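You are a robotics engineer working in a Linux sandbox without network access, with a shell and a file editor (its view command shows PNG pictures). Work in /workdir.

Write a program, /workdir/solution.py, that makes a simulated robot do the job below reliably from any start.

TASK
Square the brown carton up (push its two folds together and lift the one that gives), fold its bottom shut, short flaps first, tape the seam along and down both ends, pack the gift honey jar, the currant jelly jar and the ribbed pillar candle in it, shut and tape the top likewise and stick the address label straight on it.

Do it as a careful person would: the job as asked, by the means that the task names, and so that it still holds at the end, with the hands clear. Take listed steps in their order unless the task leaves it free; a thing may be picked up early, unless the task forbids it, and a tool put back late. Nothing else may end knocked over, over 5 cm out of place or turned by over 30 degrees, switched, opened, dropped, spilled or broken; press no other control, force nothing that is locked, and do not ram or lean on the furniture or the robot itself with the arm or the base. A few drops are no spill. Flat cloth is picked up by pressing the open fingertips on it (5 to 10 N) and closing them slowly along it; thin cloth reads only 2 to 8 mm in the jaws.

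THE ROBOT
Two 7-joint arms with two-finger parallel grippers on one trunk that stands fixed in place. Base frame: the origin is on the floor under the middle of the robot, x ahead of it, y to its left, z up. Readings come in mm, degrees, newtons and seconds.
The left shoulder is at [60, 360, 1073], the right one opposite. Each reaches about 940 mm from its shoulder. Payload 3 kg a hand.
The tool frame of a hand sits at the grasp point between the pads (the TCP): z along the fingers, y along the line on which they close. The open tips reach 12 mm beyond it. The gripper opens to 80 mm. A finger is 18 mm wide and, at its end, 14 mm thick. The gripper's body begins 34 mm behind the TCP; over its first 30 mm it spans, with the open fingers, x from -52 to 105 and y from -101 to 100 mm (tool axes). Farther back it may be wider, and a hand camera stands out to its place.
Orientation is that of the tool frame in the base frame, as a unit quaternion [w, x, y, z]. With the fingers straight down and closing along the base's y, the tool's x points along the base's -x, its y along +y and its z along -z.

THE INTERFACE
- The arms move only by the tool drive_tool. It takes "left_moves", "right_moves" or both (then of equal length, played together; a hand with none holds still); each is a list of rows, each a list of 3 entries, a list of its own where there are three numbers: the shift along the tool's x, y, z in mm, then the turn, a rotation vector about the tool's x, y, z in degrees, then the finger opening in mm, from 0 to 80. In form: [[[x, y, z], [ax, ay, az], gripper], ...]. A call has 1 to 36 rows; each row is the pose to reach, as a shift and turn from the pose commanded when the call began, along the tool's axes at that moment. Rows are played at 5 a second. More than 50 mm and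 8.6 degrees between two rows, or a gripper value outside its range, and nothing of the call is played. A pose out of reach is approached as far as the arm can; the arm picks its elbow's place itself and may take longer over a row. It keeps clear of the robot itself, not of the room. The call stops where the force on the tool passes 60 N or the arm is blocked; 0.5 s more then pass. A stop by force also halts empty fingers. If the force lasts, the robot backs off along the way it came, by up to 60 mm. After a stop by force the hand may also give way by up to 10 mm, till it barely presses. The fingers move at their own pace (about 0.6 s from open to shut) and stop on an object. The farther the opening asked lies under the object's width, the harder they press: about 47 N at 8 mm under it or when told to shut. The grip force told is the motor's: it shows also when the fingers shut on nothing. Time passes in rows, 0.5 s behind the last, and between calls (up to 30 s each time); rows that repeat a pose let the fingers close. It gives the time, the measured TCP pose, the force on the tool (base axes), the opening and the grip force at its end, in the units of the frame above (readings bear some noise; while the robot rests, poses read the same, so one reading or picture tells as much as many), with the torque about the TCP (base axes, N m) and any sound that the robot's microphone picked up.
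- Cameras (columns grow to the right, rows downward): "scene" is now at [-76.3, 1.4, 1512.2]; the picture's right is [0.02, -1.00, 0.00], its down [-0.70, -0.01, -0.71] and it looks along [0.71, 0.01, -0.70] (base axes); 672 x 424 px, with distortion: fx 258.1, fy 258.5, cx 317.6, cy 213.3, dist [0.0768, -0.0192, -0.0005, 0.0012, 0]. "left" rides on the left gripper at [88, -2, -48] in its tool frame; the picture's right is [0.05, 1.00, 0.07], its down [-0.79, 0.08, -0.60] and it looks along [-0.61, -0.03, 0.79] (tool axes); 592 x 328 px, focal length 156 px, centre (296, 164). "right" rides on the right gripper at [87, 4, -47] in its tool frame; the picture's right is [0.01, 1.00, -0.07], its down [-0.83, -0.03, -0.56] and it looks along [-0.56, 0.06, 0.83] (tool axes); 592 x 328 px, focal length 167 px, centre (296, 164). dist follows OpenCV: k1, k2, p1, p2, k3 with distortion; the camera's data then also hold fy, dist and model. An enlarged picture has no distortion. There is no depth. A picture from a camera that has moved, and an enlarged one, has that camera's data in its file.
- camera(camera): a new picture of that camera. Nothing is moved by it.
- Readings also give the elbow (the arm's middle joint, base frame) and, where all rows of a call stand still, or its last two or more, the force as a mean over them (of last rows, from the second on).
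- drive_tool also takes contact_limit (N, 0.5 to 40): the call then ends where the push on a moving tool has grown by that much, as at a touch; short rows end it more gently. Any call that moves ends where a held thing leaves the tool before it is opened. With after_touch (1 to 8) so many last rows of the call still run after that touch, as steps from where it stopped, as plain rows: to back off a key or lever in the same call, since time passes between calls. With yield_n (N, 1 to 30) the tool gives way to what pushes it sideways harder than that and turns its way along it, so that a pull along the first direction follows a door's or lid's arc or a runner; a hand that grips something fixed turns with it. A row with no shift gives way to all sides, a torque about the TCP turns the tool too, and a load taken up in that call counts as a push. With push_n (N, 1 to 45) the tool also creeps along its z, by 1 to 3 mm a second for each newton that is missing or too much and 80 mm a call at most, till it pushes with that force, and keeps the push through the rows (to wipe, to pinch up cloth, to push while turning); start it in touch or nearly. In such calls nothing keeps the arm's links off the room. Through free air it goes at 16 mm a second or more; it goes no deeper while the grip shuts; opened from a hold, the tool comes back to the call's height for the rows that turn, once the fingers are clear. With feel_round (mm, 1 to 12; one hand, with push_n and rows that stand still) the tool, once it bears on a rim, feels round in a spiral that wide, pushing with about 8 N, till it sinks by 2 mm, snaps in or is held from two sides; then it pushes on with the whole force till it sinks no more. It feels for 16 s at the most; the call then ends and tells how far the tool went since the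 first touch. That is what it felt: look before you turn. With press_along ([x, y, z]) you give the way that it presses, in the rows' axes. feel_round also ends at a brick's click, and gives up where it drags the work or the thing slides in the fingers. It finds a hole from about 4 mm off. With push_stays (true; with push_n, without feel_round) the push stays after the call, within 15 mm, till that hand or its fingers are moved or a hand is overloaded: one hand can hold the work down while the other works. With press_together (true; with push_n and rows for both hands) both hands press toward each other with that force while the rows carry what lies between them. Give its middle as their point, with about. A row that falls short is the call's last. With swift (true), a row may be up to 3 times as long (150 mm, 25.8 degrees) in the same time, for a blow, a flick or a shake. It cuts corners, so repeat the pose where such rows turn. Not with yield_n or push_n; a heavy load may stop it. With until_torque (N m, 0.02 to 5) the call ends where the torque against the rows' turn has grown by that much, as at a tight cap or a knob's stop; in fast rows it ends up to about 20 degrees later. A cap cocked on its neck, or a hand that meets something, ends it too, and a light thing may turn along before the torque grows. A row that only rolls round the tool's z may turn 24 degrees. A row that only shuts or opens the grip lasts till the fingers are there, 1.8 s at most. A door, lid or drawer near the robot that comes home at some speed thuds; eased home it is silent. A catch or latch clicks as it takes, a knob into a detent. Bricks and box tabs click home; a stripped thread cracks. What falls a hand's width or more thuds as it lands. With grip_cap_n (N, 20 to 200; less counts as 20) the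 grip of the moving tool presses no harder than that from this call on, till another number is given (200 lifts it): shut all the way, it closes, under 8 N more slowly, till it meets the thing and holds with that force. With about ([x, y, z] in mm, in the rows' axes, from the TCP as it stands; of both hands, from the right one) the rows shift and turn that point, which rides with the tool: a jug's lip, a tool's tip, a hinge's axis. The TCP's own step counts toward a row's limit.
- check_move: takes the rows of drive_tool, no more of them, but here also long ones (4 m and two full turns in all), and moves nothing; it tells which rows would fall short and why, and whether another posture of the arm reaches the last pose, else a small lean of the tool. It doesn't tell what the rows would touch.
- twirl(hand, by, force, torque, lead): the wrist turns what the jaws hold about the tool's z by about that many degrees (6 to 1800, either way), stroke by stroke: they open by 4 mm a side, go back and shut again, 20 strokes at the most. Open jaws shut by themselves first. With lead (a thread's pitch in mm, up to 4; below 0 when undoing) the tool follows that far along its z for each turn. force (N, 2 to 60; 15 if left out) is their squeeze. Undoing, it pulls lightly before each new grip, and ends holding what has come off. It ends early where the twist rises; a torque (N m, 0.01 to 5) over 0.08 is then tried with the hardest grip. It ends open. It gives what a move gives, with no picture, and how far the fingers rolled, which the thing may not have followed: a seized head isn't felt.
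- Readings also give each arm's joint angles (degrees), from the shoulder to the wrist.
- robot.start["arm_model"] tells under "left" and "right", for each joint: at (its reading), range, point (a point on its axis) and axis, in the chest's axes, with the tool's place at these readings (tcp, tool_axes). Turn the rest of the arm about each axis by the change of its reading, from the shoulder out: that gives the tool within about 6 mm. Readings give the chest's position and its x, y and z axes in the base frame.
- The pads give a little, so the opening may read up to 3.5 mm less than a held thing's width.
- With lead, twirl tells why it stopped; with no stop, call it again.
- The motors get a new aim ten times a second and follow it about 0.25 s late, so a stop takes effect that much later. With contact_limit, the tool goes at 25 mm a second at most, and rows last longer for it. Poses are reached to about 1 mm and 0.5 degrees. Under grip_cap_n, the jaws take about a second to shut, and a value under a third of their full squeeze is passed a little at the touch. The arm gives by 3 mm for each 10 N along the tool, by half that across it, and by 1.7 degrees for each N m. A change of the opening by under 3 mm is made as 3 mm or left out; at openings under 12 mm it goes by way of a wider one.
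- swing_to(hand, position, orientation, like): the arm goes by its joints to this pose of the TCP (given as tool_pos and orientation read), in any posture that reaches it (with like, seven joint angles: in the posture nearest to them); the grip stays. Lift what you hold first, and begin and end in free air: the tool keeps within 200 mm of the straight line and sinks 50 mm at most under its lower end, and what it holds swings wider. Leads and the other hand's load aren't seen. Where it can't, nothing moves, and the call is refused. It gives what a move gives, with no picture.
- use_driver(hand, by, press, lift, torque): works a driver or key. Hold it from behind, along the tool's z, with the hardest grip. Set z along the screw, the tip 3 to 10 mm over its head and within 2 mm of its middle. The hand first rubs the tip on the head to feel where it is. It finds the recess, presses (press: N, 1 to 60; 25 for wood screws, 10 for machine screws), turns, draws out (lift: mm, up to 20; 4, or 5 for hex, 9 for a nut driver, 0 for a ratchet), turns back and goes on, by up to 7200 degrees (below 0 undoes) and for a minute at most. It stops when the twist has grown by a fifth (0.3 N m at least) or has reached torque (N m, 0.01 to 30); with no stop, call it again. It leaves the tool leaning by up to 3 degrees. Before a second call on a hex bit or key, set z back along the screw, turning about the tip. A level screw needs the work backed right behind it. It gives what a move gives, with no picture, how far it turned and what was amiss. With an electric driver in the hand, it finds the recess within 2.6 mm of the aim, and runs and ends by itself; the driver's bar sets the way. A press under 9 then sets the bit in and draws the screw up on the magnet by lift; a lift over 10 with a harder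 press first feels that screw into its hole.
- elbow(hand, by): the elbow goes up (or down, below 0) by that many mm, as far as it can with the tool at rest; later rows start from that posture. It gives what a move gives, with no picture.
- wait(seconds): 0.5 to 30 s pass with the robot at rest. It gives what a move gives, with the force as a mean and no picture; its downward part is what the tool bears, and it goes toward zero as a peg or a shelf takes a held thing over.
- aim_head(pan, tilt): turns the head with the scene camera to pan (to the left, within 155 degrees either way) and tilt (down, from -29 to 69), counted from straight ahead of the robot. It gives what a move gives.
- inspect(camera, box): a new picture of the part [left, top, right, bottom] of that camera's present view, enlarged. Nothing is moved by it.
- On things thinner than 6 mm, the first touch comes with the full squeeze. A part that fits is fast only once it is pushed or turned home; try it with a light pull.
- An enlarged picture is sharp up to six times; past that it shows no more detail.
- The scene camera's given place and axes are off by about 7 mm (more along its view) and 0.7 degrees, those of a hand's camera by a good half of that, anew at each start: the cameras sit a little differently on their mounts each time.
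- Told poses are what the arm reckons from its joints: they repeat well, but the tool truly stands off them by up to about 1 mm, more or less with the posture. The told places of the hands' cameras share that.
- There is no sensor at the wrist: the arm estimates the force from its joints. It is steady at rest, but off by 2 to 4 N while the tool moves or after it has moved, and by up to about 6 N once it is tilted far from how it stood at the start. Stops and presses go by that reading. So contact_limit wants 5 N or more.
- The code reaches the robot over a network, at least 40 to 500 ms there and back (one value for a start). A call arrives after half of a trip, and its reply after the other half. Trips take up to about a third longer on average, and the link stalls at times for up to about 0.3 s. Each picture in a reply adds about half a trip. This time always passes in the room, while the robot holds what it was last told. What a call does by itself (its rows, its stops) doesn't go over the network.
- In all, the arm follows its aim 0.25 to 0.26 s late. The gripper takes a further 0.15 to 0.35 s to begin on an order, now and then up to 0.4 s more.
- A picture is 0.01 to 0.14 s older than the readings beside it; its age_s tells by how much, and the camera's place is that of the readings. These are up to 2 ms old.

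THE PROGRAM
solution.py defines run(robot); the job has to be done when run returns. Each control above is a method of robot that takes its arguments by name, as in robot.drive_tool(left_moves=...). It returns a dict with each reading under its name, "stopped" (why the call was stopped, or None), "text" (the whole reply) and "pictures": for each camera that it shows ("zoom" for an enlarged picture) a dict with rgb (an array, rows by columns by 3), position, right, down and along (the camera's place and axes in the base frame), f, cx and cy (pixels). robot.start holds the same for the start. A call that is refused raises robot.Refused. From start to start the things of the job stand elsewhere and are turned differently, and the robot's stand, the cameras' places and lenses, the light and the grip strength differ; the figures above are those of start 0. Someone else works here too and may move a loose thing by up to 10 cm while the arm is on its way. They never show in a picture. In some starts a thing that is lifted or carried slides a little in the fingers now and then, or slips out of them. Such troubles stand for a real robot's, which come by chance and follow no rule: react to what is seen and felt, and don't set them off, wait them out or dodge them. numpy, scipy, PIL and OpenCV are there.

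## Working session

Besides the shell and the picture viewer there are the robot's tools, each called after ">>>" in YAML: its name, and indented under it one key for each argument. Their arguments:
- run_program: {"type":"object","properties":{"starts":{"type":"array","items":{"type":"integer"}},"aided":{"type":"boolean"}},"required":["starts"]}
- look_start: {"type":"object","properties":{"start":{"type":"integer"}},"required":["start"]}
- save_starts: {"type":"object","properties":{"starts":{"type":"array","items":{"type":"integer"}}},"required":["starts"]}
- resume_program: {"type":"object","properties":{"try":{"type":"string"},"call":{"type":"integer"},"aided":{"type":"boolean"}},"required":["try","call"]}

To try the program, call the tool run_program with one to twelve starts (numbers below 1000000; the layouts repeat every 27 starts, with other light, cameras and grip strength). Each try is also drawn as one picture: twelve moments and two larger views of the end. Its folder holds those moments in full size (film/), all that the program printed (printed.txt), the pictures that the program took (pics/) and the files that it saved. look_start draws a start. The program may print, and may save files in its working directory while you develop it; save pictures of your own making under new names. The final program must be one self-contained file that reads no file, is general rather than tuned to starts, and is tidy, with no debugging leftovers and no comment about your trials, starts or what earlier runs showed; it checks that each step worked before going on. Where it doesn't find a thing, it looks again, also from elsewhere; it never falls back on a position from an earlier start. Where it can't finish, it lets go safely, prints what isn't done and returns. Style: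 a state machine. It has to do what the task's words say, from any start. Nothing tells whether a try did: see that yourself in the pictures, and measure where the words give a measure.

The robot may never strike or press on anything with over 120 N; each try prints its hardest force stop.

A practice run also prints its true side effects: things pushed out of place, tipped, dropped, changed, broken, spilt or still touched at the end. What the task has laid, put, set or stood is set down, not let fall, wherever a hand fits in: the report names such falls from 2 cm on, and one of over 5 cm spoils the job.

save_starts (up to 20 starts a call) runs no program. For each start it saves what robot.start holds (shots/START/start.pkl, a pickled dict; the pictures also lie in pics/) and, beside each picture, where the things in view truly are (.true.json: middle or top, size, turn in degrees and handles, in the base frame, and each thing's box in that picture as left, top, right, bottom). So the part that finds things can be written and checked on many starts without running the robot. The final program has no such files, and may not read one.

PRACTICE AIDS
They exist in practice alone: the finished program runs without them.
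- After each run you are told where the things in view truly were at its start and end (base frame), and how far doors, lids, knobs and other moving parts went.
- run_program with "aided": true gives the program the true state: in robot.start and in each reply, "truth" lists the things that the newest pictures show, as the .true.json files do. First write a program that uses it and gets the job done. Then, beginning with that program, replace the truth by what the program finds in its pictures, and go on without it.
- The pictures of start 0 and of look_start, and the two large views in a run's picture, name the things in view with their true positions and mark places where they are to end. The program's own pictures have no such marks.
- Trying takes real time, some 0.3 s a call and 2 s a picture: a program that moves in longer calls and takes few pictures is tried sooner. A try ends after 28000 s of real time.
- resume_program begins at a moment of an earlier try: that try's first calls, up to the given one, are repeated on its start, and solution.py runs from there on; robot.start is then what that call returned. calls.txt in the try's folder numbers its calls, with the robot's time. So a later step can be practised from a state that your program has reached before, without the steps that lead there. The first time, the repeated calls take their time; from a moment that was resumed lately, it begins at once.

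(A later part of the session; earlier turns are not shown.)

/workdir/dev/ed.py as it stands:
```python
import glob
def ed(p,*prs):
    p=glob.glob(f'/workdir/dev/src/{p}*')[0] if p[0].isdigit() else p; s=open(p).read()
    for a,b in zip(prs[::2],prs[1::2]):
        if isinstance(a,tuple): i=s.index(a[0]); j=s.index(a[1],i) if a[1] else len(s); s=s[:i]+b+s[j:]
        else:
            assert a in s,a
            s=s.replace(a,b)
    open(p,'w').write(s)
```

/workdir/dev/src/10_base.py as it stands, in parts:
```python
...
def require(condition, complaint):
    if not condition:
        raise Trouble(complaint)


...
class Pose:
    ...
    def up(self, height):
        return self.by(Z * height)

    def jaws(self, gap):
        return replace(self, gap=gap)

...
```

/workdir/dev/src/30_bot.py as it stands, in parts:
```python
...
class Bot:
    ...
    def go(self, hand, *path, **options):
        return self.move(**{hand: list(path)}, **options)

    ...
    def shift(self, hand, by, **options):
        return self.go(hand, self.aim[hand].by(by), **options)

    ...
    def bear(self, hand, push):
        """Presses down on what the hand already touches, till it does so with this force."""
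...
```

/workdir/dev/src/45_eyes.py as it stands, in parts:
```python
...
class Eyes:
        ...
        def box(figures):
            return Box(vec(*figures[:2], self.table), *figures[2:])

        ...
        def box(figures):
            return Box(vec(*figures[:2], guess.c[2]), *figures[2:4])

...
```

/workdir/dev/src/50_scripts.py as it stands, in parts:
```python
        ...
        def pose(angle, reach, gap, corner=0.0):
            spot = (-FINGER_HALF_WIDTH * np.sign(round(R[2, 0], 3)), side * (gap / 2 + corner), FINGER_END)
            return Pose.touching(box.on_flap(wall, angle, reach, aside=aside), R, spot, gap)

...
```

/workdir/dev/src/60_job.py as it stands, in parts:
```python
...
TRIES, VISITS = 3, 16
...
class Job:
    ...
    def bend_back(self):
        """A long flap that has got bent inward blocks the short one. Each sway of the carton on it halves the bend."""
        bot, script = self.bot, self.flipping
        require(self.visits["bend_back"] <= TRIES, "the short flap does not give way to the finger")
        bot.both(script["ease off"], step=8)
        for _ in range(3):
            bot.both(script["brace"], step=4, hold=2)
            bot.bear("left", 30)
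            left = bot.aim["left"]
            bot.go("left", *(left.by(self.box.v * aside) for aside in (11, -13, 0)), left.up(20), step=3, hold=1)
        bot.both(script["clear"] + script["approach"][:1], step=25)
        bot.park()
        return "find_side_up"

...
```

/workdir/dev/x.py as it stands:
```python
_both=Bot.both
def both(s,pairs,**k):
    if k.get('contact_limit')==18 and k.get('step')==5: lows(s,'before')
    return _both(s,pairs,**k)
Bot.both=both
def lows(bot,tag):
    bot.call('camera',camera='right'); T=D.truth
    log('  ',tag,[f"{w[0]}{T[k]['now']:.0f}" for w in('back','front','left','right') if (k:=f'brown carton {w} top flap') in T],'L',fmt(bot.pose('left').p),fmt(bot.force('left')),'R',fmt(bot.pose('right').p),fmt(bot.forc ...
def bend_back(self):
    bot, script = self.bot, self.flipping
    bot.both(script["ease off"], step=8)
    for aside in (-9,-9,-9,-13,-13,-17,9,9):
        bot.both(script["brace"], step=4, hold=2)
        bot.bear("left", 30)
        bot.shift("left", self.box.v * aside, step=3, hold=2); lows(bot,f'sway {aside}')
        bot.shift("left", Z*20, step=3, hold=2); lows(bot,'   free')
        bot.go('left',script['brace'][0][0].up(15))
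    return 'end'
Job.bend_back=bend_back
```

```bash
cd /workdir/dev; cut -c1-75 ../runs/11[67]_start*/log.txt
```

```text
=turn_over@281
   before ['b8', 'f-0', 'l0'] L 697,-73,933 -4,2,27 R 594,-12,783 4,1,1
=bend_back@291
   sway -9 ['b2', 'f6', 'l1'] L 696,-81,934 3,2,28 R 588,-9,782 6,2,-0
      free ['b5', 'f2', 'l1'] L 692,-83,936 0,-1,-0 R 588,-9,782 5,2,0
   sway -9 ['b0', 'f6', 'l1'] L 692,-81,934 -8,6,26 R 587,-10,782 6,2,-0
      free ['b5', 'f2', 'l1'] L 692,-83,937 0,-1,-1 R 588,-10,782 6,2,0
   sway -9 ['b0', 'f7', 'l1'] L 692,-81,934 -9,8,28 R 587,-10,782 6,2,-0
      free ['b4', 'f2', 'l1'] L 691,-82,937 1,-2,0 R 588,-10,782 6,1,-0
   sway -13 ['b-3', 'f9', 'l1'] L 691,-85,931 -10,8,28 R 587,-10,782 5,2,0
      free ['b3', 'f2', 'l1'] L 690,-86,934 1,0,-1 R 588,-10,782 5,2,-0
   sway -13 ['b-5', 'f10', 'l1'] L 691,-85,924 -5,5,27 R 587,-10,782 6,0,-1
      free ['b0', 'f1', 'l1'] L 690,-87,928 -0,-1,0 R 588,-10,782 6,1,-1
bend_back: the left hand finds nothing firm to press on ['bot.bear("left", 
=find_side_up@355
   upri 673,-180,-23,88 [nan,nan,nan,nan] tilt 90 e 4,-2,0,1 [90,90,91,98] 
=turn_over@357
   before ['b0', 'f1', 'l1'] L 685,-114,934 -8,2,26 R 584,-52,782 4,3,0
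=find_side_up@376
   upri 689,-183,-15,88 [nan,nan,nan,nan] tilt 90 e 12,-5,-0,2 [90,90,90,95
   upri 689,-183,-15,92 [nan,nan,nan,nan] tilt 90 e -0,-1,-0,-0 [14,1,0,-1]
== spread @379 t=739
    end  ('707,-104,790', -15.0, 90) 
=turn_over@329
   before ['b7', 'f0', 'l0'] L 682,-73,933 -7,3,26 R 579,-15,781 -2,-2,-0
=bend_back@339
   sway -9 ['b2', 'f6', 'l1'] L 680,-80,933 -3,2,28 R 571,-13,781 -1,-3,-0
      free ['b5', 'f2', 'l1'] L 678,-81,936 -1,-3,-1 R 571,-13,781 -1,-3,-0
   sway -9 ['b-1', 'f8', 'l1'] L 678,-80,933 -10,7,26 R 571,-13,781 -1,-3,-
      free ['b5', 'f1', 'l1'] L 678,-81,937 1,-1,-1 R 571,-13,781 -1,-3,-0
   sway -9 ['b0', 'f6', 'l1'] L 679,-80,933 -9,6,27 R 571,-13,781 -1,-3,-0
      free ['b5', 'f1', 'l1'] L 679,-81,936 -0,-2,-1 R 571,-13,781 -1,-3,-0
   sway -13 ['b-3', 'f9', 'l1'] L 678,-83,933 -8,5,27 R 571,-13,781 -1,-3,-
      free ['b2', 'f7', 'l1'] L 677,-84,936 0,-0,-0 R 571,-13,781 -1,-3,-0
   sway -13 ['b-4', 'f9', 'l1'] L 678,-84,933 -8,5,27 R 571,-13,781 -1,-2,0
      free ['b1', 'f7', 'l1'] L 677,-85,936 0,1,-0 R 571,-13,781 -1,-2,0
   sway -17 ['b-8', 'f12', 'l1'] L 676,-88,932 -10,4,27 R 571,-13,781 -1,-2
      free ['b-1', 'f9', 'l1'] L 676,-88,938 -1,1,1 R 571,-13,781 -1,-2,0
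   sway 9 ['b5', 'f-4', 'l1'] L 684,-66,933 -9,1,28 R 571,-13,781 -1,-2,0
      free ['b1', 'f0', 'l1'] L 684,-64,936 -1,-1,-2 R 571,-13,781 -1,-2,0
   sway 9 ['b6', 'f-4', 'l1'] L 684,-66,933 -9,-0,27 R 571,-13,781 -1,-2,-0
      free ['b1', 'f-0', 'l1'] L 685,-64,936 -0,-2,-2 R 571,-13,781 -1,-2,0
== end @412 t=741
    end backB=90 frontB=90 leftB=90 leftW=88  ('678,-132,911', -20.0)
```

```bash
cd /workdir/dev; cat > e1.py <<'E'
from ed import ed
ed('60',('    def bend_back','        bot.both(script["clear"] + '),'''    def bend_back(self):
        """A long flap that is wedged inward blocks the short one. Swaying the carton on it, either way, frees it."""
        bot, script = self.bot, self.flipping
        require(self.visits["bend_back"] <= TRIES, "the short flap does not give way to the finger")
        bot.both(script["ease off"], step=8)
        for aside in (-18, 8):
            bot.bear("left", 30)
            bot.shift("left", self.box.v * aside, step=3, hold=6)
            lid = bot.pose("left").jaws(bot.aim["left"].gap)
            bot.go("left", lid.up(9), lid, step=3, hold=2)
''')
E
python e1.py; sed -i '/^def bend_back/,$d' x.py; python lint.py 20; python b.py -r 110/199 281 -r 110/165 329 -r 108/126 245 -s spread
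```

```text
[]
resume 110_start199 call 281
resume 110_start165 call 329
resume 108_start126 call 245
ok
```

>>> resume_program:
  try: "110_start199"
  call: 281
  aided: true

```text
start 199: the program ran to its end; ended at 805 s after 106 calls; force stops 0; side effects: none; picture: runs/118_start199/film.png
truly, at the start (base frame, mm): gift honey jar middle [816.0, 256.0, 775.0], turned 81.0 degrees; brown carton inside top [709.0, -101.0, 823.0], turned -85.0 degrees; currant jelly jar middle [730.0, 106.0, 775.0], turned -149.0 degrees; ribbed pillar candle middle [603.0, 277.0, 770.0], turned 88.0 degrees; address label middle [827.0, 146.0, 815.0], turned -86.0 degrees; brown carton back bottom flap middle [676.0, -265.0, 751.0], turned to 0.0 degrees (shut 90.0, open 0.0); brown carton back wall middle [764.0, -257.0, 751.0], turned to 178.0 degrees (shut 90.0, open 0.0); brown carton front bottom flap middle [662.0, -105.0, 741.0], turned to 0.0 degrees (shut 90.0, open 0.0); brown carton left bottom flap middle [663.0, -75.0, 748.0], turned to 0.0 degrees (shut 90.0, open 0.0); brown carton left wall middle [748.0, -68.0, 748.0], turned to 2.0 degrees (shut 90.0, open 0.0); brown carton back top flap middle [853.0, -250.0, 751.0], turned to 0.0 degrees (shut 90.0, open 0.0); brown carton front top flap middle [839.0, -90.0, 741.0], turned to 0.0 degrees (shut 90.0, open 0.0); brown carton left top flap middle [833.0, -61.0, 748.0], turned to 0.0 degrees (shut 90.0, open 0.0); red tape gun middle [785.0, -496.0, 769.0], turned -15.0 degrees; parcel string ball middle [783.0, 366.0, 770.0], turned -69.0 degrees
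truly, at the end (base frame, mm): brown carton middle [716.0, -109.0, 790.0], turned -17.0 degrees; gift honey jar middle [816.0, 256.0, 775.0], turned 81.0 degrees; currant jelly jar middle [658.0, 204.0, 775.0], turned -150.0 degrees; ribbed pillar candle middle [603.0, 277.0, 770.0], turned 88.0 degrees; address label middle [827.0, 146.0, 815.0], turned -86.0 degrees
truly, parts that move: brown carton back bottom flap turns from 90 (shut) to 0 (open) degrees: 0 at the start, 0 to 90.3 on the way, 90.1 at the end; brown carton back wall turns from 90 (shut) to 0 (open) degrees: 178 at the start, 91.9 to 178 on the way, 92 at the end; brown carton front bottom flap turns from 90 (shut) to 0 (open) degrees: 0 at the start, 0 to 90.2 on the way, 90 at the end; brown carton left bottom flap turns from 90 (shut) to 0 (open) degrees: 0 at the start, 0 to 90 on the way, 89.8 at the end; brown carton left wall turns from 90 (shut) to 0 (open) degrees: 2 at the start, 2 to 88.1 on the way, 88 at the end; brown carton back top flap turns from 90 (shut) to 0 (open) degrees: 0 at the start, -8.9 to 8.5 on the way, -1.4 at the end; brown carton front top flap turns from 90 (shut) to 0 (open) degrees: 0 at the start, -2.1 to 11.8 on the way, -0.1 at the end; brown carton left top flap turns from 90 (shut) to 0 (open) degrees: 0 at the start, 0 to 26.7 on the way, 12.6 at the end
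```

>>> resume_program:
  try: "110_start165"
  call: 329
  aided: true

```text
start 165: the program ran to its end; ended at 806 s after 78 calls; force stops 0; side effects: none; picture: runs/119_start165/film.png
truly, at the start (base frame, mm): brown carton middle [680.0, -236.0, 741.0], turned -79.0 degrees; gift honey jar middle [690.0, -37.0, 774.0], turned 170.0 degrees; brown carton inside top [639.0, -245.0, 823.0], turned -79.0 degrees; currant jelly jar middle [639.0, 101.0, 774.0], turned -45.0 degrees; ribbed pillar candle middle [598.0, 13.0, 769.0], turned 45.0 degrees; address label middle [861.0, -31.0, 815.0], turned -98.0 degrees; brown carton left bottom flap middle [591.0, -224.0, 748.0], turned to 0.0 degrees (shut 90.0, open 0.0); brown carton front bottom flap middle [593.0, -254.0, 741.0], turned to 0.0 degrees (shut 90.0, open 0.0); brown carton back bottom flap middle [625.0, -411.0, 751.0], turned to 0.0 degrees (shut 90.0, open 0.0); brown carton left wall middle [674.0, -207.0, 748.0], turned to 2.0 degrees (shut 90.0, open 0.0); brown carton back wall middle [712.0, -393.0, 751.0], turned to 178.0 degrees (shut 90.0, open 0.0); parcel string ball middle [786.0, 276.0, 770.0], turned -72.0 degrees; brown carton left top flap middle [757.0, -190.0, 748.0], turned to 0.0 degrees (shut 90.0, open 0.0); brown carton front top flap middle [767.0, -219.0, 741.0], turned to 0.0 degrees (shut 90.0, open 0.0); brown carton back top flap middle [799.0, -375.0, 751.0], turned to 0.0 degrees (shut 90.0, open 0.0)
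truly, at the end (base frame, mm): brown carton middle [706.0, -110.0, 789.0], turned -17.0 degrees; gift honey jar middle [595.0, 249.0, 775.0], turned 171.0 degrees; currant jelly jar middle [600.0, 147.0, 775.0], turned -45.0 degrees; ribbed pillar candle middle [673.0, 84.0, 769.0], turned 45.0 degrees; address label middle [861.0, -31.0, 815.0], turned -98.0 degrees
truly, parts that move: brown carton left bottom flap turns from 90 (shut) to 0 (open) degrees: 0 at the start, 0 to 90 on the way, 89.9 at the end; brown carton front bottom flap turns from 90 (shut) to 0 (open) degrees: 0 at the start, 0 to 90.2 on the way, 90 at the end; brown carton back bottom flap turns from 90 (shut) to 0 (open) degrees: 0 at the start, 0 to 90.3 on the way, 90.2 at the end; brown carton left wall turns from 90 (shut) to 0 (open) degrees: 2 at the start, 2 to 88.5 on the way, 88.4 at the end; brown carton back wall turns from 90 (shut) to 0 (open) degrees: 178 at the start, 91.5 to 178 on the way, 91.6 at the end; brown carton left top flap turns from 90 (shut) to 0 (open) degrees: 0 at the start, 0 to 26.2 on the way, 12.2 at the end; brown carton front top flap turns from 90 (shut) to 0 (open) degrees: 0 at the start, -3.6 to 11.9 on the way, -0.7 at the end; brown carton back top flap turns from 90 (shut) to 0 (open) degrees: 0 at the start, -8.4 to 7.2 on the way, -0.3 at the end
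```

>>> resume_program:
  try: "108_start126"
  call: 245
  aided: true

```text
start 126: the program ran to its end; ended at 726 s after 103 calls; force stops 0; side effects: none; picture: runs/120_start126/film.png
truly, at the start (base frame, mm): brown carton middle [665.0, -23.0, 740.0], turned -82.0 degrees; gift honey jar middle [597.0, 284.0, 774.0], turned -7.0 degrees; brown carton inside top [623.0, -29.0, 822.0], turned -82.0 degrees; currant jelly jar middle [688.0, 265.0, 774.0], turned 118.0 degrees; ribbed pillar candle middle [762.0, 195.0, 769.0], turned -109.0 degrees; address label middle [863.0, 104.0, 814.0], turned -89.0 degrees; brown carton back bottom flap middle [600.0, -194.0, 750.0], turned to 0.0 degrees (shut 90.0, open 0.0); brown carton front bottom flap middle [577.0, -36.0, 740.0], turned to 0.0 degrees (shut 90.0, open 0.0); brown carton left bottom flap middle [576.0, -5.0, 747.0], turned to 0.0 degrees (shut 90.0, open 0.0); brown carton back wall middle [688.0, -181.0, 750.0], turned to 178.0 degrees (shut 90.0, open 0.0); brown carton left wall middle [660.0, 7.0, 747.0], turned to 2.0 degrees (shut 90.0, open 0.0); brown carton left top flap middle [744.0, 19.0, 747.0], turned to 0.0 degrees (shut 90.0, open 0.0); brown carton back top flap middle [775.0, -168.0, 750.0], turned to 0.0 degrees (shut 90.0, open 0.0); brown carton front top flap middle [753.0, -10.0, 740.0], turned to 0.0 degrees (shut 90.0, open 0.0); parcel string ball middle [775.0, 404.0, 769.0], turned -121.0 degrees
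truly, at the end (base frame, mm): brown carton middle [703.0, -110.0, 788.0], turned -16.0 degrees; gift honey jar middle [597.0, 284.0, 774.0], turned -7.0 degrees; brown carton inside top [682.0, -189.0, 746.0], turned -16.0 degrees; currant jelly jar middle [688.0, 265.0, 774.0], turned 118.0 degrees; ribbed pillar candle middle [762.0, 195.0, 769.0], turned -109.0 degrees; address label middle [863.0, 104.0, 814.0], turned -89.0 degrees
truly, parts that move: brown carton back bottom flap turns from 90 (shut) to 0 (open) degrees: 0 at the start, -9.5 to 90.3 on the way, 90.1 at the end; brown carton front bottom flap turns from 90 (shut) to 0 (open) degrees: 0 at the start, -130.3 to 90.3 on the way, 90 at the end; brown carton left bottom flap turns from 90 (shut) to 0 (open) degrees: 0 at the start, -0.3 to 90 on the way, 89.8 at the end; brown carton back wall turns from 90 (shut) to 0 (open) degrees: 178 at the start, 45 to 178 on the way, 91.6 at the end; brown carton left wall turns from 90 (shut) to 0 (open) degrees: 2 at the start, 2 to 135 on the way, 88.4 at the end; brown carton left top flap turns from 90 (shut) to 0 (open) degrees: 0 at the start, -0.2 to 26.3 on the way, 12.2 at the end; brown carton back top flap turns from 90 (shut) to 0 (open) degrees: 0 at the start, -5.7 to 18 on the way, 0 at the end; brown carton front top flap turns from 90 (shut) to 0 (open) degrees: 0 at the start, -4 to 11 on the way, -0.3 at the end
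```

```bash
cd /workdir/dev; cut -c1-95 ../runs/{118,119,120}_start*/log.txt
```

```text
=turn_over@281
   before ['b8', 'f-0', 'l0'] L 696,-72,933 -8,4,27 R 595,-10,784 4,1,0
=bend_back@291
=find_side_up@307
   upri 687,-148,-23,88 [nan,nan,nan,nan] tilt 90 e 0,-1,-0,0 [90,90,93,92] fit 0.43
=turn_over@309
   before ['b6', 'f-0', 'l1'] L 697,-82,934 -7,2,27 R 595,-19,783 3,2,0
=bend_back@318
=find_side_up@334
   upri 686,-158,-23,88 [nan,nan,nan,nan] tilt 90 e 1,-0,0,0 [90,90,92,92] fit 0.42
=turn_over@336
   before ['b3', 'f-0', 'l1'] L 696,-91,934 -7,2,26 R 594,-29,784 5,2,-0
=bend_back@345
=find_side_up@361
   upri 685,-167,-22,88 [nan,nan,nan,nan] tilt 90 e 0,-1,-0,0 [90,90,91,92] fit 0.43
=turn_over@363
   before ['b2', 'f0', 'l1'] L 694,-99,934 -8,2,27 R 590,-40,782 4,1,-1
=find_side_up@382
   upri 695,-188,-17,88 [nan,nan,nan,nan] tilt 90 e 14,-5,1,2 [90,90,91,90] fit 0.37
   upri 695,-188,-17,92 [nan,nan,nan,nan] tilt 90 e 2,-1,0,0 [12,1,-0,-2] fit 0.61
== spread @385 t=803
    end  ('716,-109,790', -17.0, 90) 
=turn_over@329
   before ['b7', 'f0', 'l0'] L 682,-73,933 -8,2,28 R 578,-14,783 -1,-2,-0
=bend_back@339
=find_side_up@355
   upri 679,-136,-20,88 [nan,nan,nan,nan] tilt 90 e -0,-0,-0,1 [90,90,92,91] fit 0.47
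=turn_over@357
   before ['b4', 'f-0', 'l1'] L 685,-68,933 -10,3,28 R 580,-10,782 -2,-2,0
=bend_back@366
=find_side_up@381
   upri 682,-132,-20,88 [nan,nan,nan,nan] tilt 90 e 1,0,-0,2 [90,90,92,95] fit 0.46
=turn_over@383
   before ['b2', 'f0', 'l1'] L 687,-63,933 -10,1,28 R 581,-7,781 -2,-2,-0
=find_side_up@402
   upri 685,-189,-17,88 [nan,nan,nan,nan] tilt 90 e 14,-5,0,2 [90,90,88,93] fit 0.38
   upri 685,-189,-17,92 [nan,nan,nan,nan] tilt 90 e 1,-0,0,-1 [9,0,-1,-1] fit 0.59
== spread @405 t=804
    end  ('706,-110,789', -17.0, 90) 
=turn_over@245
   before ['b9', 'f0', 'l-0'] L 692,-78,932 -5,3,26 R 593,-9,782 -1,3,-0
=bend_back@255
=find_side_up@270
   upri 678,-148,-27,88 [nan,nan,nan,nan] tilt 90 e 0,0,-0,1 [90,90,92,92] fit 0.44
=turn_over@272
   before ['b7', 'f-0', 'l1'] L 691,-80,933 -6,4,27 R 592,-10,783 -0,3,2
=bend_back@281
=find_side_up@296
   upri 678,-150,-27,88 [nan,nan,nan,nan] tilt 90 e -0,-0,-0,1 [90,90,92,92] fit 0.46
=turn_over@298
   before ['b6', 'f-1', 'l1'] L 691,-84,933 -8,3,26 R 594,-15,782 -0,2,1
=bend_back@307
=find_side_up@322
   upri 678,-153,-27,88 [nan,nan,nan,nan] tilt 90 e 1,-0,-0,1 [90,90,91,92] fit 0.44
=turn_over@324
   before ['b2', 'f-0', 'l2'] L 692,-86,933 -9,4,27 R 594,-18,782 0,4,2
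=find_side_up@343
   upri 685,-190,-16,88 [nan,nan,nan,nan] tilt 90 e 14,-4,1,2 [90,90,90,89] fit 0.38
   upri 685,-190,-16,92 [nan,nan,nan,nan] tilt 90 e 1,-1,0,-1 [11,1,-1,0] fit 0.59
== spread @346 t=723
    end  ('703,-110,788', -16.0, 90) ('682,-189,746', -16.0)
```

```bash
cd /workdir/dev; ls; cat x.py; wc -l src/*.py; grep -n "bend_back" src/*.py
```

```text
aid.py
arm.py
b.py
bak
bp.py
cal.py
cam.py
common.py
e.py
e1.py
ed.py
gun_hand.pkl
gun_old.pkl
harness.py
kin.py
last.sh
lay.py
lays.py
ld.py
lf.sh
lg.sh
lib0.py
lint.py
log.txt
low.py
lt.sh
mk.sh
mont.py
off.py
old_roll.py
pv.py
reach1.py
reach2.py
rp.py
src
st.py
sv.py
t.py
t1.py
t10.py
t11.py
t12.py
t13.py
t14.py
t15.py
t16.py
t17.py
t18.py
t19.py
t2.py
t20.py
t3.py
t4.py
t5.py
t6.py
t7.py
t8.py
t9.py
tcal.py
tfl.py
tg.py
tg2.py
tg3.py
tg4.py
tg5.py
tgh.py
tgn.py
tgood.py
tr.sh
trg.py
tup.py
vg.py
x.py
_both=Bot.both
def both(s,pairs,**k):
    if k.get('contact_limit')==18 and k.get('step')==5: lows(s,'before')
    return _both(s,pairs,**k)
Bot.both=both
def lows(bot,tag):
    bot.call('camera',camera='right'); T=D.truth
    log('  ',tag,[f"{w[0]}{T[k]['now']:.0f}" for w in('back','front','left','right') if (k:=f'brown carton {w} top flap') in T],'L',fmt(bot.pose('left').p),fmt(bot.force('left')),'R',fmt(bot.pose('right').p),fmt(bot.force('right')))
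   117 src/10_base.py
    97 src/20_arm.py
   239 src/30_bot.py
    68 src/35_things.py
   339 src/40_vision.py
   261 src/45_eyes.py
   348 src/50_scripts.py
   185 src/55_tape.py
    51 src/57_label.py
   115 src/58_room.py
   794 src/60_job.py
  2614 total
src/60_job.py:17:         "turn_over": "find_side_up", "bend_back": "find_side_up",
src/60_job.py:559:            return "bend_back"
src/60_job.py:573:    def bend_back(self):
src/60_job.py:576:        require(self.visits["bend_back"] <= TRIES, "the short flap does not give way to the finger")
```

```bash
cd /workdir/dev; sed -n 1,330p src/60_job.py
```

```text
# ---------------------------------------------------------------- the job

SIDES = ((1, 1), (-1, 1), (1, -1), (-1, -1))
FLAT_HEIGHT = 13.2
TRIES, VISITS = 3, 16

# The places in the carton, in the order of filling: along, across, where the hand's camera points, and for which goods.
BERTHS = (47, -8, 180, (HONEY, JELLY)), (0, 42, -90, (CANDLE,)), (-48, -8, 0, (HONEY, JELLY))

# Where to go on after trouble in a state; other states are simply tried again.
AGAIN = {"clear_way": "find_good", "pack": "find_good", "stand_good": "find_good", "draw_good": "find_good",
         "nudge": "survey", "square": "find_fold", "stand_up": "find_tube", "fetch_carton": "find_carton",
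         "spread": "find_carton", "fold_short": "find_carton", "fold_long": "find_carton", "hold_shut": "find_carton",
         "return_gun": "find_gun", "fetch_gun": "find_gun", "tape": "find_gun", "check_tape": "find_carton",
         "turn_over": "find_side_up", "bend_back": "find_side_up",
         "take_label": "make_room", "stick_label": "check_label", "check_label": "make_room"}


class Job:
    """The state machine. Each state does one step, checks it and names the next state."""

    def __init__(self, robot):
        self.bot = Bot(robot)
        self.eyes = Eyes(self.bot)
        self.troubles, self.visits = Counter(), Counter()
        self.undone = ["squaring the carton", "taping its bottom", "packing", "taping its top", "labelling"]
        self.goods, self.offset = {}, np.zeros(3)
        self.held = self.handled = self.gun_home = None
        self.holds_flaps = False
        self.flaps = self.aimed_flaps = UPRIGHT

    def run(self):
        state = "prepare"
        while state != "end":
            state = self.step(state)
        print("Not done: " + ", ".join(self.undone) if self.undone else "The parcel is ready.")

    def step(self, state):
        self.visits[state] += 1
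        try:
            require(self.visits[state] <= VISITS, "the work does not get on")
            return getattr(self, state)()
        except Exception as trouble:
            print(f"Trouble in {state}: {trouble}")
        stage = state, len(self.undone), len(self.unpacked)
        self.troubles[stage] += 1
        again = self.troubles[stage] < TRIES
        backed_off = self.back_off(["right"] if again and self.holds_flaps else HANDS)
        return AGAIN.get(state, state) if again and backed_off else "end"

    def done(self, part):
        self.undone = [other for other in self.undone if other != part]

    @property
    def bottom_shut(self):
        return "taping its bottom" not in self.undone

    @property
    def unpacked(self):
        if "packing" not in self.undone:
            return []
        return [good for good in GOODS if not (self.bottom_shut and self.box.holds(self.goods[good]))]

    # ------------------------------------------------------------ helpers of several states

    def back_off(self, hands):
        """Puts back what is held, and takes hands away from the work. Tells whether that went well."""
        bot = self.bot

        def let_go(hand):
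            bot.settle(hand)
            require(not self.held or self.held[0] != hand, "the held thing has not been set down")
            if bot.aim[hand].gap < 3:
                bot.jaws(hand, min(80, bot.gap(hand) + 16))

        def rise(hand):
            bot.shift(hand, Z * np.clip(bot.floor + 230 - bot.aim[hand].p[2], 0, 130), step=15)

        def goes_well(action, *arguments):
            try:
                action(*arguments)
                return True
            except Trouble as trouble:
                print(f"Trouble in backing off: {trouble}")
                return False

        for _ in range(TRIES):
            outcomes = [goes_well(partial(bot.call, "wait", seconds=1)), not self.held or goes_well(self.put_back)]
            upper_first = sorted(hands, key=lambda hand: -bot.aim[hand].p[2])
            outcomes += [goes_well(let_go, hand) for hand in upper_first]
            outcomes += [goes_well(action, hand) for hand in upper_first for action in (rise, bot.park)]
            if all(outcomes):
                return True
        return False

    def holding(self, hand, *parts):
        """Notes that a hand holds a thing, which it will carry through these parts of a script."""
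        self.held = hand, [pair[HANDS.index(hand)] for part in parts for pair in part]

    def put_back(self):
        """Takes the held thing back along its way, from the nearest pose of that on, as far as it goes."""
        bot, (hand, way) = self.bot, self.held
        here = bot.aim[hand]
        if bot.gap(hand) > 2:
            nearest = min(range(len(way)), key=lambda i: here.steps_to(way[i], 5, 2))
            with suppress(Trouble):
                bot.go(hand, here.up(max(0, way[nearest].p[2] - here.p[2])), *way[nearest::-1], step=20, hold=2)
            bot.call("wait", seconds=1)
        if bot.gap(hand) > 2:
            self.set_down(hand, bot.aim[hand].p[2] - self.eyes.table)
        self.held, self.let_go_at = None, bot.aim[hand].p

    def set_down(self, hand, depth):
        require(self.bot.touch(hand, -Z * depth), "nothing is felt under the thing to set down")
        self.held, self.let_go_at = None, self.bot.aim[hand].p
        self.bot.jaws(hand, min(80, self.bot.gap(hand) + 18))

    def has_moved(self, was, now, leeway):
        """Whether a hand's camera finds a thing off its place. The same offset twice is one between the cameras."""
        before, self.offset = self.offset, now - was
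        return norm(self.offset) > leeway and (norm(self.offset - before) > 5 or norm(self.offset) > 2 * leeway)

    def see(self, *likely):
        """Finds the upright carton anew, and gives the angles of its upper flaps."""
        self.box, self.flaps = self.eyes.seek("right", self.eyes.upright_carton, self.box, likely or [self.flaps])
        return self.flaps

    def due(self):
        """The state that the open carton's flaps call for."""
        near, far, left, right = self.flaps
        folded, spot = min(near, far) > 40 or self.aimed_flaps == SPRUNG, self.on_spot()
        leeway, turning = (40, 14) if folded else (75, 22)
        if norm(self.box.c - spot.c) > leeway or not -14 < self.box.yaw - spot.yaw < turning:
            return "fetch_carton"
        if folded:
            return "fold_long"
        if right > -45 or (self.bottom_shut and left > -40):
            return "spread"
        return "pack" if self.bottom_shut and self.unpacked else "fold_short"

    def find_goods(self):
        """Looks where the goods stand now; one that stays hidden is taken to be where it was last seen."""
        middle = vec(BENCH[0], self.box.c[1] + 450 if self.bottom_shut else self.label.c[1] + 90, self.eyes.table)
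        for good in self.unpacked:
            with suppress(Trouble):
                self.goods[good] = self.eyes.seek("left", self.eyes.good, good, middle, (230, 340))
            require(good in self.goods, f"the {good.name} is not to be seen")

    def others(self, good):
        return [place for other, place in self.goods.items() if other is not good]

    def neighbours(self, good):
        return np.vstack([self.layout.fixtures, goods_posts(self.others(good))])

    def has_room(self, good, script):
        """Whether a hand that handles a good keeps off its neighbours, and off the flaps of the open carton."""
        balls = hand_balls(script)
        if self.bottom_shut and good in self.unpacked and clearance(balls, self.carton_balls()) < 6:
            return False
        return room(balls, self.neighbours(good)).min() > 4

    def carton_balls(self):
        return card_balls(slabs(self.box, self.flaps, SHUT))

    def grips(self, hand, good, yaws):
        """The poses in which a hand can take a good without touching its neighbours."""
        place = self.goods[good]
        poses = [Pose(place + Z * good.grip, outreach(hand, place) @ axes(-Z, x=heading(yaw)), 66) for yaw in yaws]
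        return [(yaw, pose.jaws(0)) for yaw, pose in zip(yaws, poses)
                if self.has_room(good, {"reach": only(hand, [pose.up(60), pose.up(30), pose])})]

    def carry(self, good, goal, scripts):
        """Takes a good to its goal by one of the scripts, unless it has been moved meanwhile."""
        bot, was = self.bot, self.goods[good]
        self.handled, self.let_go_at = good, was
        script = bot.begin(scripts)
        hand, = lanes(script)
        bot.both(script["approach"], hold=1)
        with suppress(Trouble):
            self.goods[good] = self.eyes.good_near(good, was, 125, self.others(good), hand)
        if self.has_moved(was, self.goods[good], 14):
            return bot.park()
        bot.reach(script["reach"])
        bot.jaws(hand, 0, grip_cap_n=28)
        require(abs(bot.gap(hand) - 2 * good.radius) < 7, f"the {good.name} is not in the jaws")
        self.holding(hand, script["lift"], script["carry"])
        bot.both(script["lift"], step=10, hold=1)
        bot.both(script["carry"], step=25)
        bot.both(script["lower"], step=20, hold=2)
        require(bot.gap(hand) > good.radius, f"the {good.name} has left the jaws")
        self.set_down(hand, 45)
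        self.part_with(hand, good, goal, script["leave"])
        self.handled = None
        bot.shift(hand, Z * 130)
        bot.park()

    def part_with(self, hand, good, place, leave):
        """Takes the open hand off a good, and strips the good off on the ground if it comes up with a finger."""
        down = self.bot.aim[hand]
        for deeper in (3, 7, 12, 16):
            self.bot.go(hand, down.up(-deeper), step=5, contact_limit=12)
            self.bot.both(leave, step=12, hold=2)
            with suppress(Trouble):
                self.eyes.good_near(good, place, 18, (), hand)
                self.goods[good] = place
                return
        raise Trouble(f"the {good.name} does not stand where it was set down")

    def carton_room(self):
        """Balls for the room that the carton now takes from the table."""
        return self.carton_balls() + vec(0, 0, -40, 25) if self.bottom_shut else card_balls(lying_slabs(self.flat))

    def free_places(self, good, balls):
        """Places of bare table within easy reach, where a good is clear of these balls."""
        edge = self.layout.edge
        view = self.eyes.look(vec(edge.c[0] + 150, 230, self.eyes.table), (180, 330))
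        places = [p for p in self.eyes.bare_places(view, edge, vec(edge.c[0], -80, 0), self.goods.values())
                  if stretch("left", p) < 740 and all(norm(p - other) > 85 for other in self.others(good))]
        places = [p for p, spare in zip(places, room(balls, goods_posts(places))) if spare > 22]
        require(places, f"there is no room for the {good.name}")
        return places

    def move_aside(self, good):
        places = self.free_places(good, self.carton_room() if self.bottom_shut else self.needed)
        goal = min(places, key=lambda p: max(740, stretch("right", p)) + 0.05 * norm(p - self.goods[good]))
        self.carry(good, goal, [carry_script("left", grip, goal + Z * good.grip, 0, 190 if self.bottom_shut else 100)
                                for _, grip in self.grips("left", good, (180, 150, 210, 120, 90, 240, 0))])

    # ------------------------------------------------------------ states: getting ready

    def prepare(self):
        """Shows the fingers to the cameras, to learn how these sit."""
        bot, eyes, sightings = self.bot, self.eyes, []
        for pair in bot.begin([showing_script(20 * (self.visits["prepare"] - 1))])["show"]:
            bot.both([pair], hold=2)
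            sightings += eyes.sight_fingers("scene", "left") + eyes.sight_fingers("scene", "right")
        require(eyes.calibrate("scene", sightings) >= 8, "the head camera does not make out the fingers")
        for hand in HANDS:
            eyes.calibrate(hand, eyes.sight_fingers(hand, hand))
        bot.park()
        return "feel_table"

    def feel_table(self):
        bot, eyes = self.bot, self.eyes
        over = Pose(eyes.seek("right", eyes.flat_carton).at(80, 0, 70), axes(-Z, y=heading(70)), 80)
        bot.both(bot.begin([{"down": rights([over.up(110), over])}])["down"], hold=2)
        require(bot.touch("right", -Z * 100), "the table is not felt")
        bot.bear("right", 12)
        eyes.table = bot.pose("right").p[2] - FINGER_END - FLAT_HEIGHT
        bot.floor = eyes.table + 60
        bot.shift("right", Z * 120)
        bot.park()
        return "survey"

    def survey(self):
        """Finds all things, and what has to be moved before the carton can be opened."""
        eyes = self.eyes
        self.flat = eyes.seek("right", lambda: eyes.lying_carton(eyes.flat_carton()))
        self.label = eyes.seek("left", eyes.label)
        edge = eyes.seek("right", eyes.table_edge, self.flat)
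        gun, ball = eyes.seek("right", eyes.gun, edge), None
        with suppress(Trouble):
            ball = eyes.string_ball(vec(BENCH[0], self.label.c[1] + 150, eyes.table))
        self.layout = Layout(edge, self.label, gun, ball)
        self.find_goods()
        self.opening = next((opening for opening in islice(self.layout.openings(self.flat), 25)
                             if self.bot.can_follow([opening.nudge or square_script(self.flat, opening.lying)])), None)
        require(self.opening, "there is no room to open the carton")
        self.needed = np.vstack([self.opening.balls, self.layout.work_balls])
        self.in_way = [good for good, place in self.goods.items() if room(self.needed, goods_posts([place]))[0] < 12]
        return "clear_way" if self.in_way else "nudge" if self.opening.nudge else "square"

    def clear_way(self):
        self.move_aside(min(self.in_way, key=lambda good: stretch("left", self.goods[good])))
        return "survey"

    def find_good(self):
        """Looks whether the good that was last handled still stands."""
        eyes, good, going_on = self.eyes, self.handled, "pack" if self.bottom_shut else "survey"
        if not good:
            return going_on
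        self.goods[good] = last = vec(*self.let_go_at[:2], eyes.table)
        hand = min(HANDS, key=lambda hand: norm(LOOKOUTS[hand][:2] - last[:2]))
        if good not in self.unpacked:
            with suppress(Trouble):
                self.goods[good] = eyes.seek(hand, eyes.good_near, good, last + Z * 2 * CARD, 45, self.others(good))
                self.handled = None
                return going_on
        middle, top = eyes.seek(hand, eyes.dropped_good, good, last, self.others(good))
        self.goods[good], self.fallen = vec(*middle[:2], eyes.table), Box(middle, azimuth(top))
        if good in self.unpacked and not top[2]:
            return "stand_good" if self.bot.can_follow(self.ways_to_stand(good, self.fallen)) else "draw_good"
        self.handled = None
        return going_on

    def ways_to_stand(self, good, fallen, yaws=(0, 60, -60, 120, -120)):
        scripts = [righting_script(hand, good, fallen, lean, yaw) for yaw, lean, hand in product(yaws, (52, 32), HANDS)]
        return [script for script in scripts if self.has_room(good, script)]

    def draw_good(self):
        """Draws a fallen good to where a hand has room to stand it up."""
        def way_is_clear(place):
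            way = np.c_[np.linspace(fallen.c, place, 12), np.full(12, good.top / 2)]
            return (room(way, posts) >= np.minimum(5, room(way[:1], posts))).all()

        bot, good, fallen, posts = self.bot, self.handled, self.fallen, self.neighbours(self.handled)
        places = sorted(self.free_places(good, self.carton_room()) + Z * good.body, key=lambda p: norm(p - fallen.c))
        goals = (Box(place, fallen.yaw + spin) for place in filter(way_is_clear, places[::3])
                 for spin in (0, 50, -50, 100, -100) if norm(place - fallen.c) > 40)
        goal = next((goal for goal in islice(goals, 250) if bot.can_follow(self.ways_to_stand(good, goal, [0]))), None)
        require(goal, f"there is no room to stand the {good.name} up")
        script = bot.begin([cradle_script(hand, good, fallen, goal, side) for hand in HANDS for side in (1, -1)])
        hand, = lanes(script)
        bot.both(script["approach"], hold=2)
        require(bot.touch(hand, -Z * 60), f"the {good.name} is not felt")
        self.let_go_at, end = goal.c, script["draw"][-1][HANDS.index(hand)]
        bot.go(hand, end.up(bot.aim[hand].p[2] - end.p[2]), step=6, angle=4, hold=3, push_n=9)
        bot.jaws(hand, 70)
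        bot.both(script["leave"], step=15)
        bot.park()
        return "find_good"

    def stand_good(self):
        bot, good = self.bot, self.handled
        script = bot.begin(self.ways_to_stand(good, self.fallen))
        hand, = lanes(script)
        bot.both(script["approach"], step=25)
        bot.reach(script["reach"])
```

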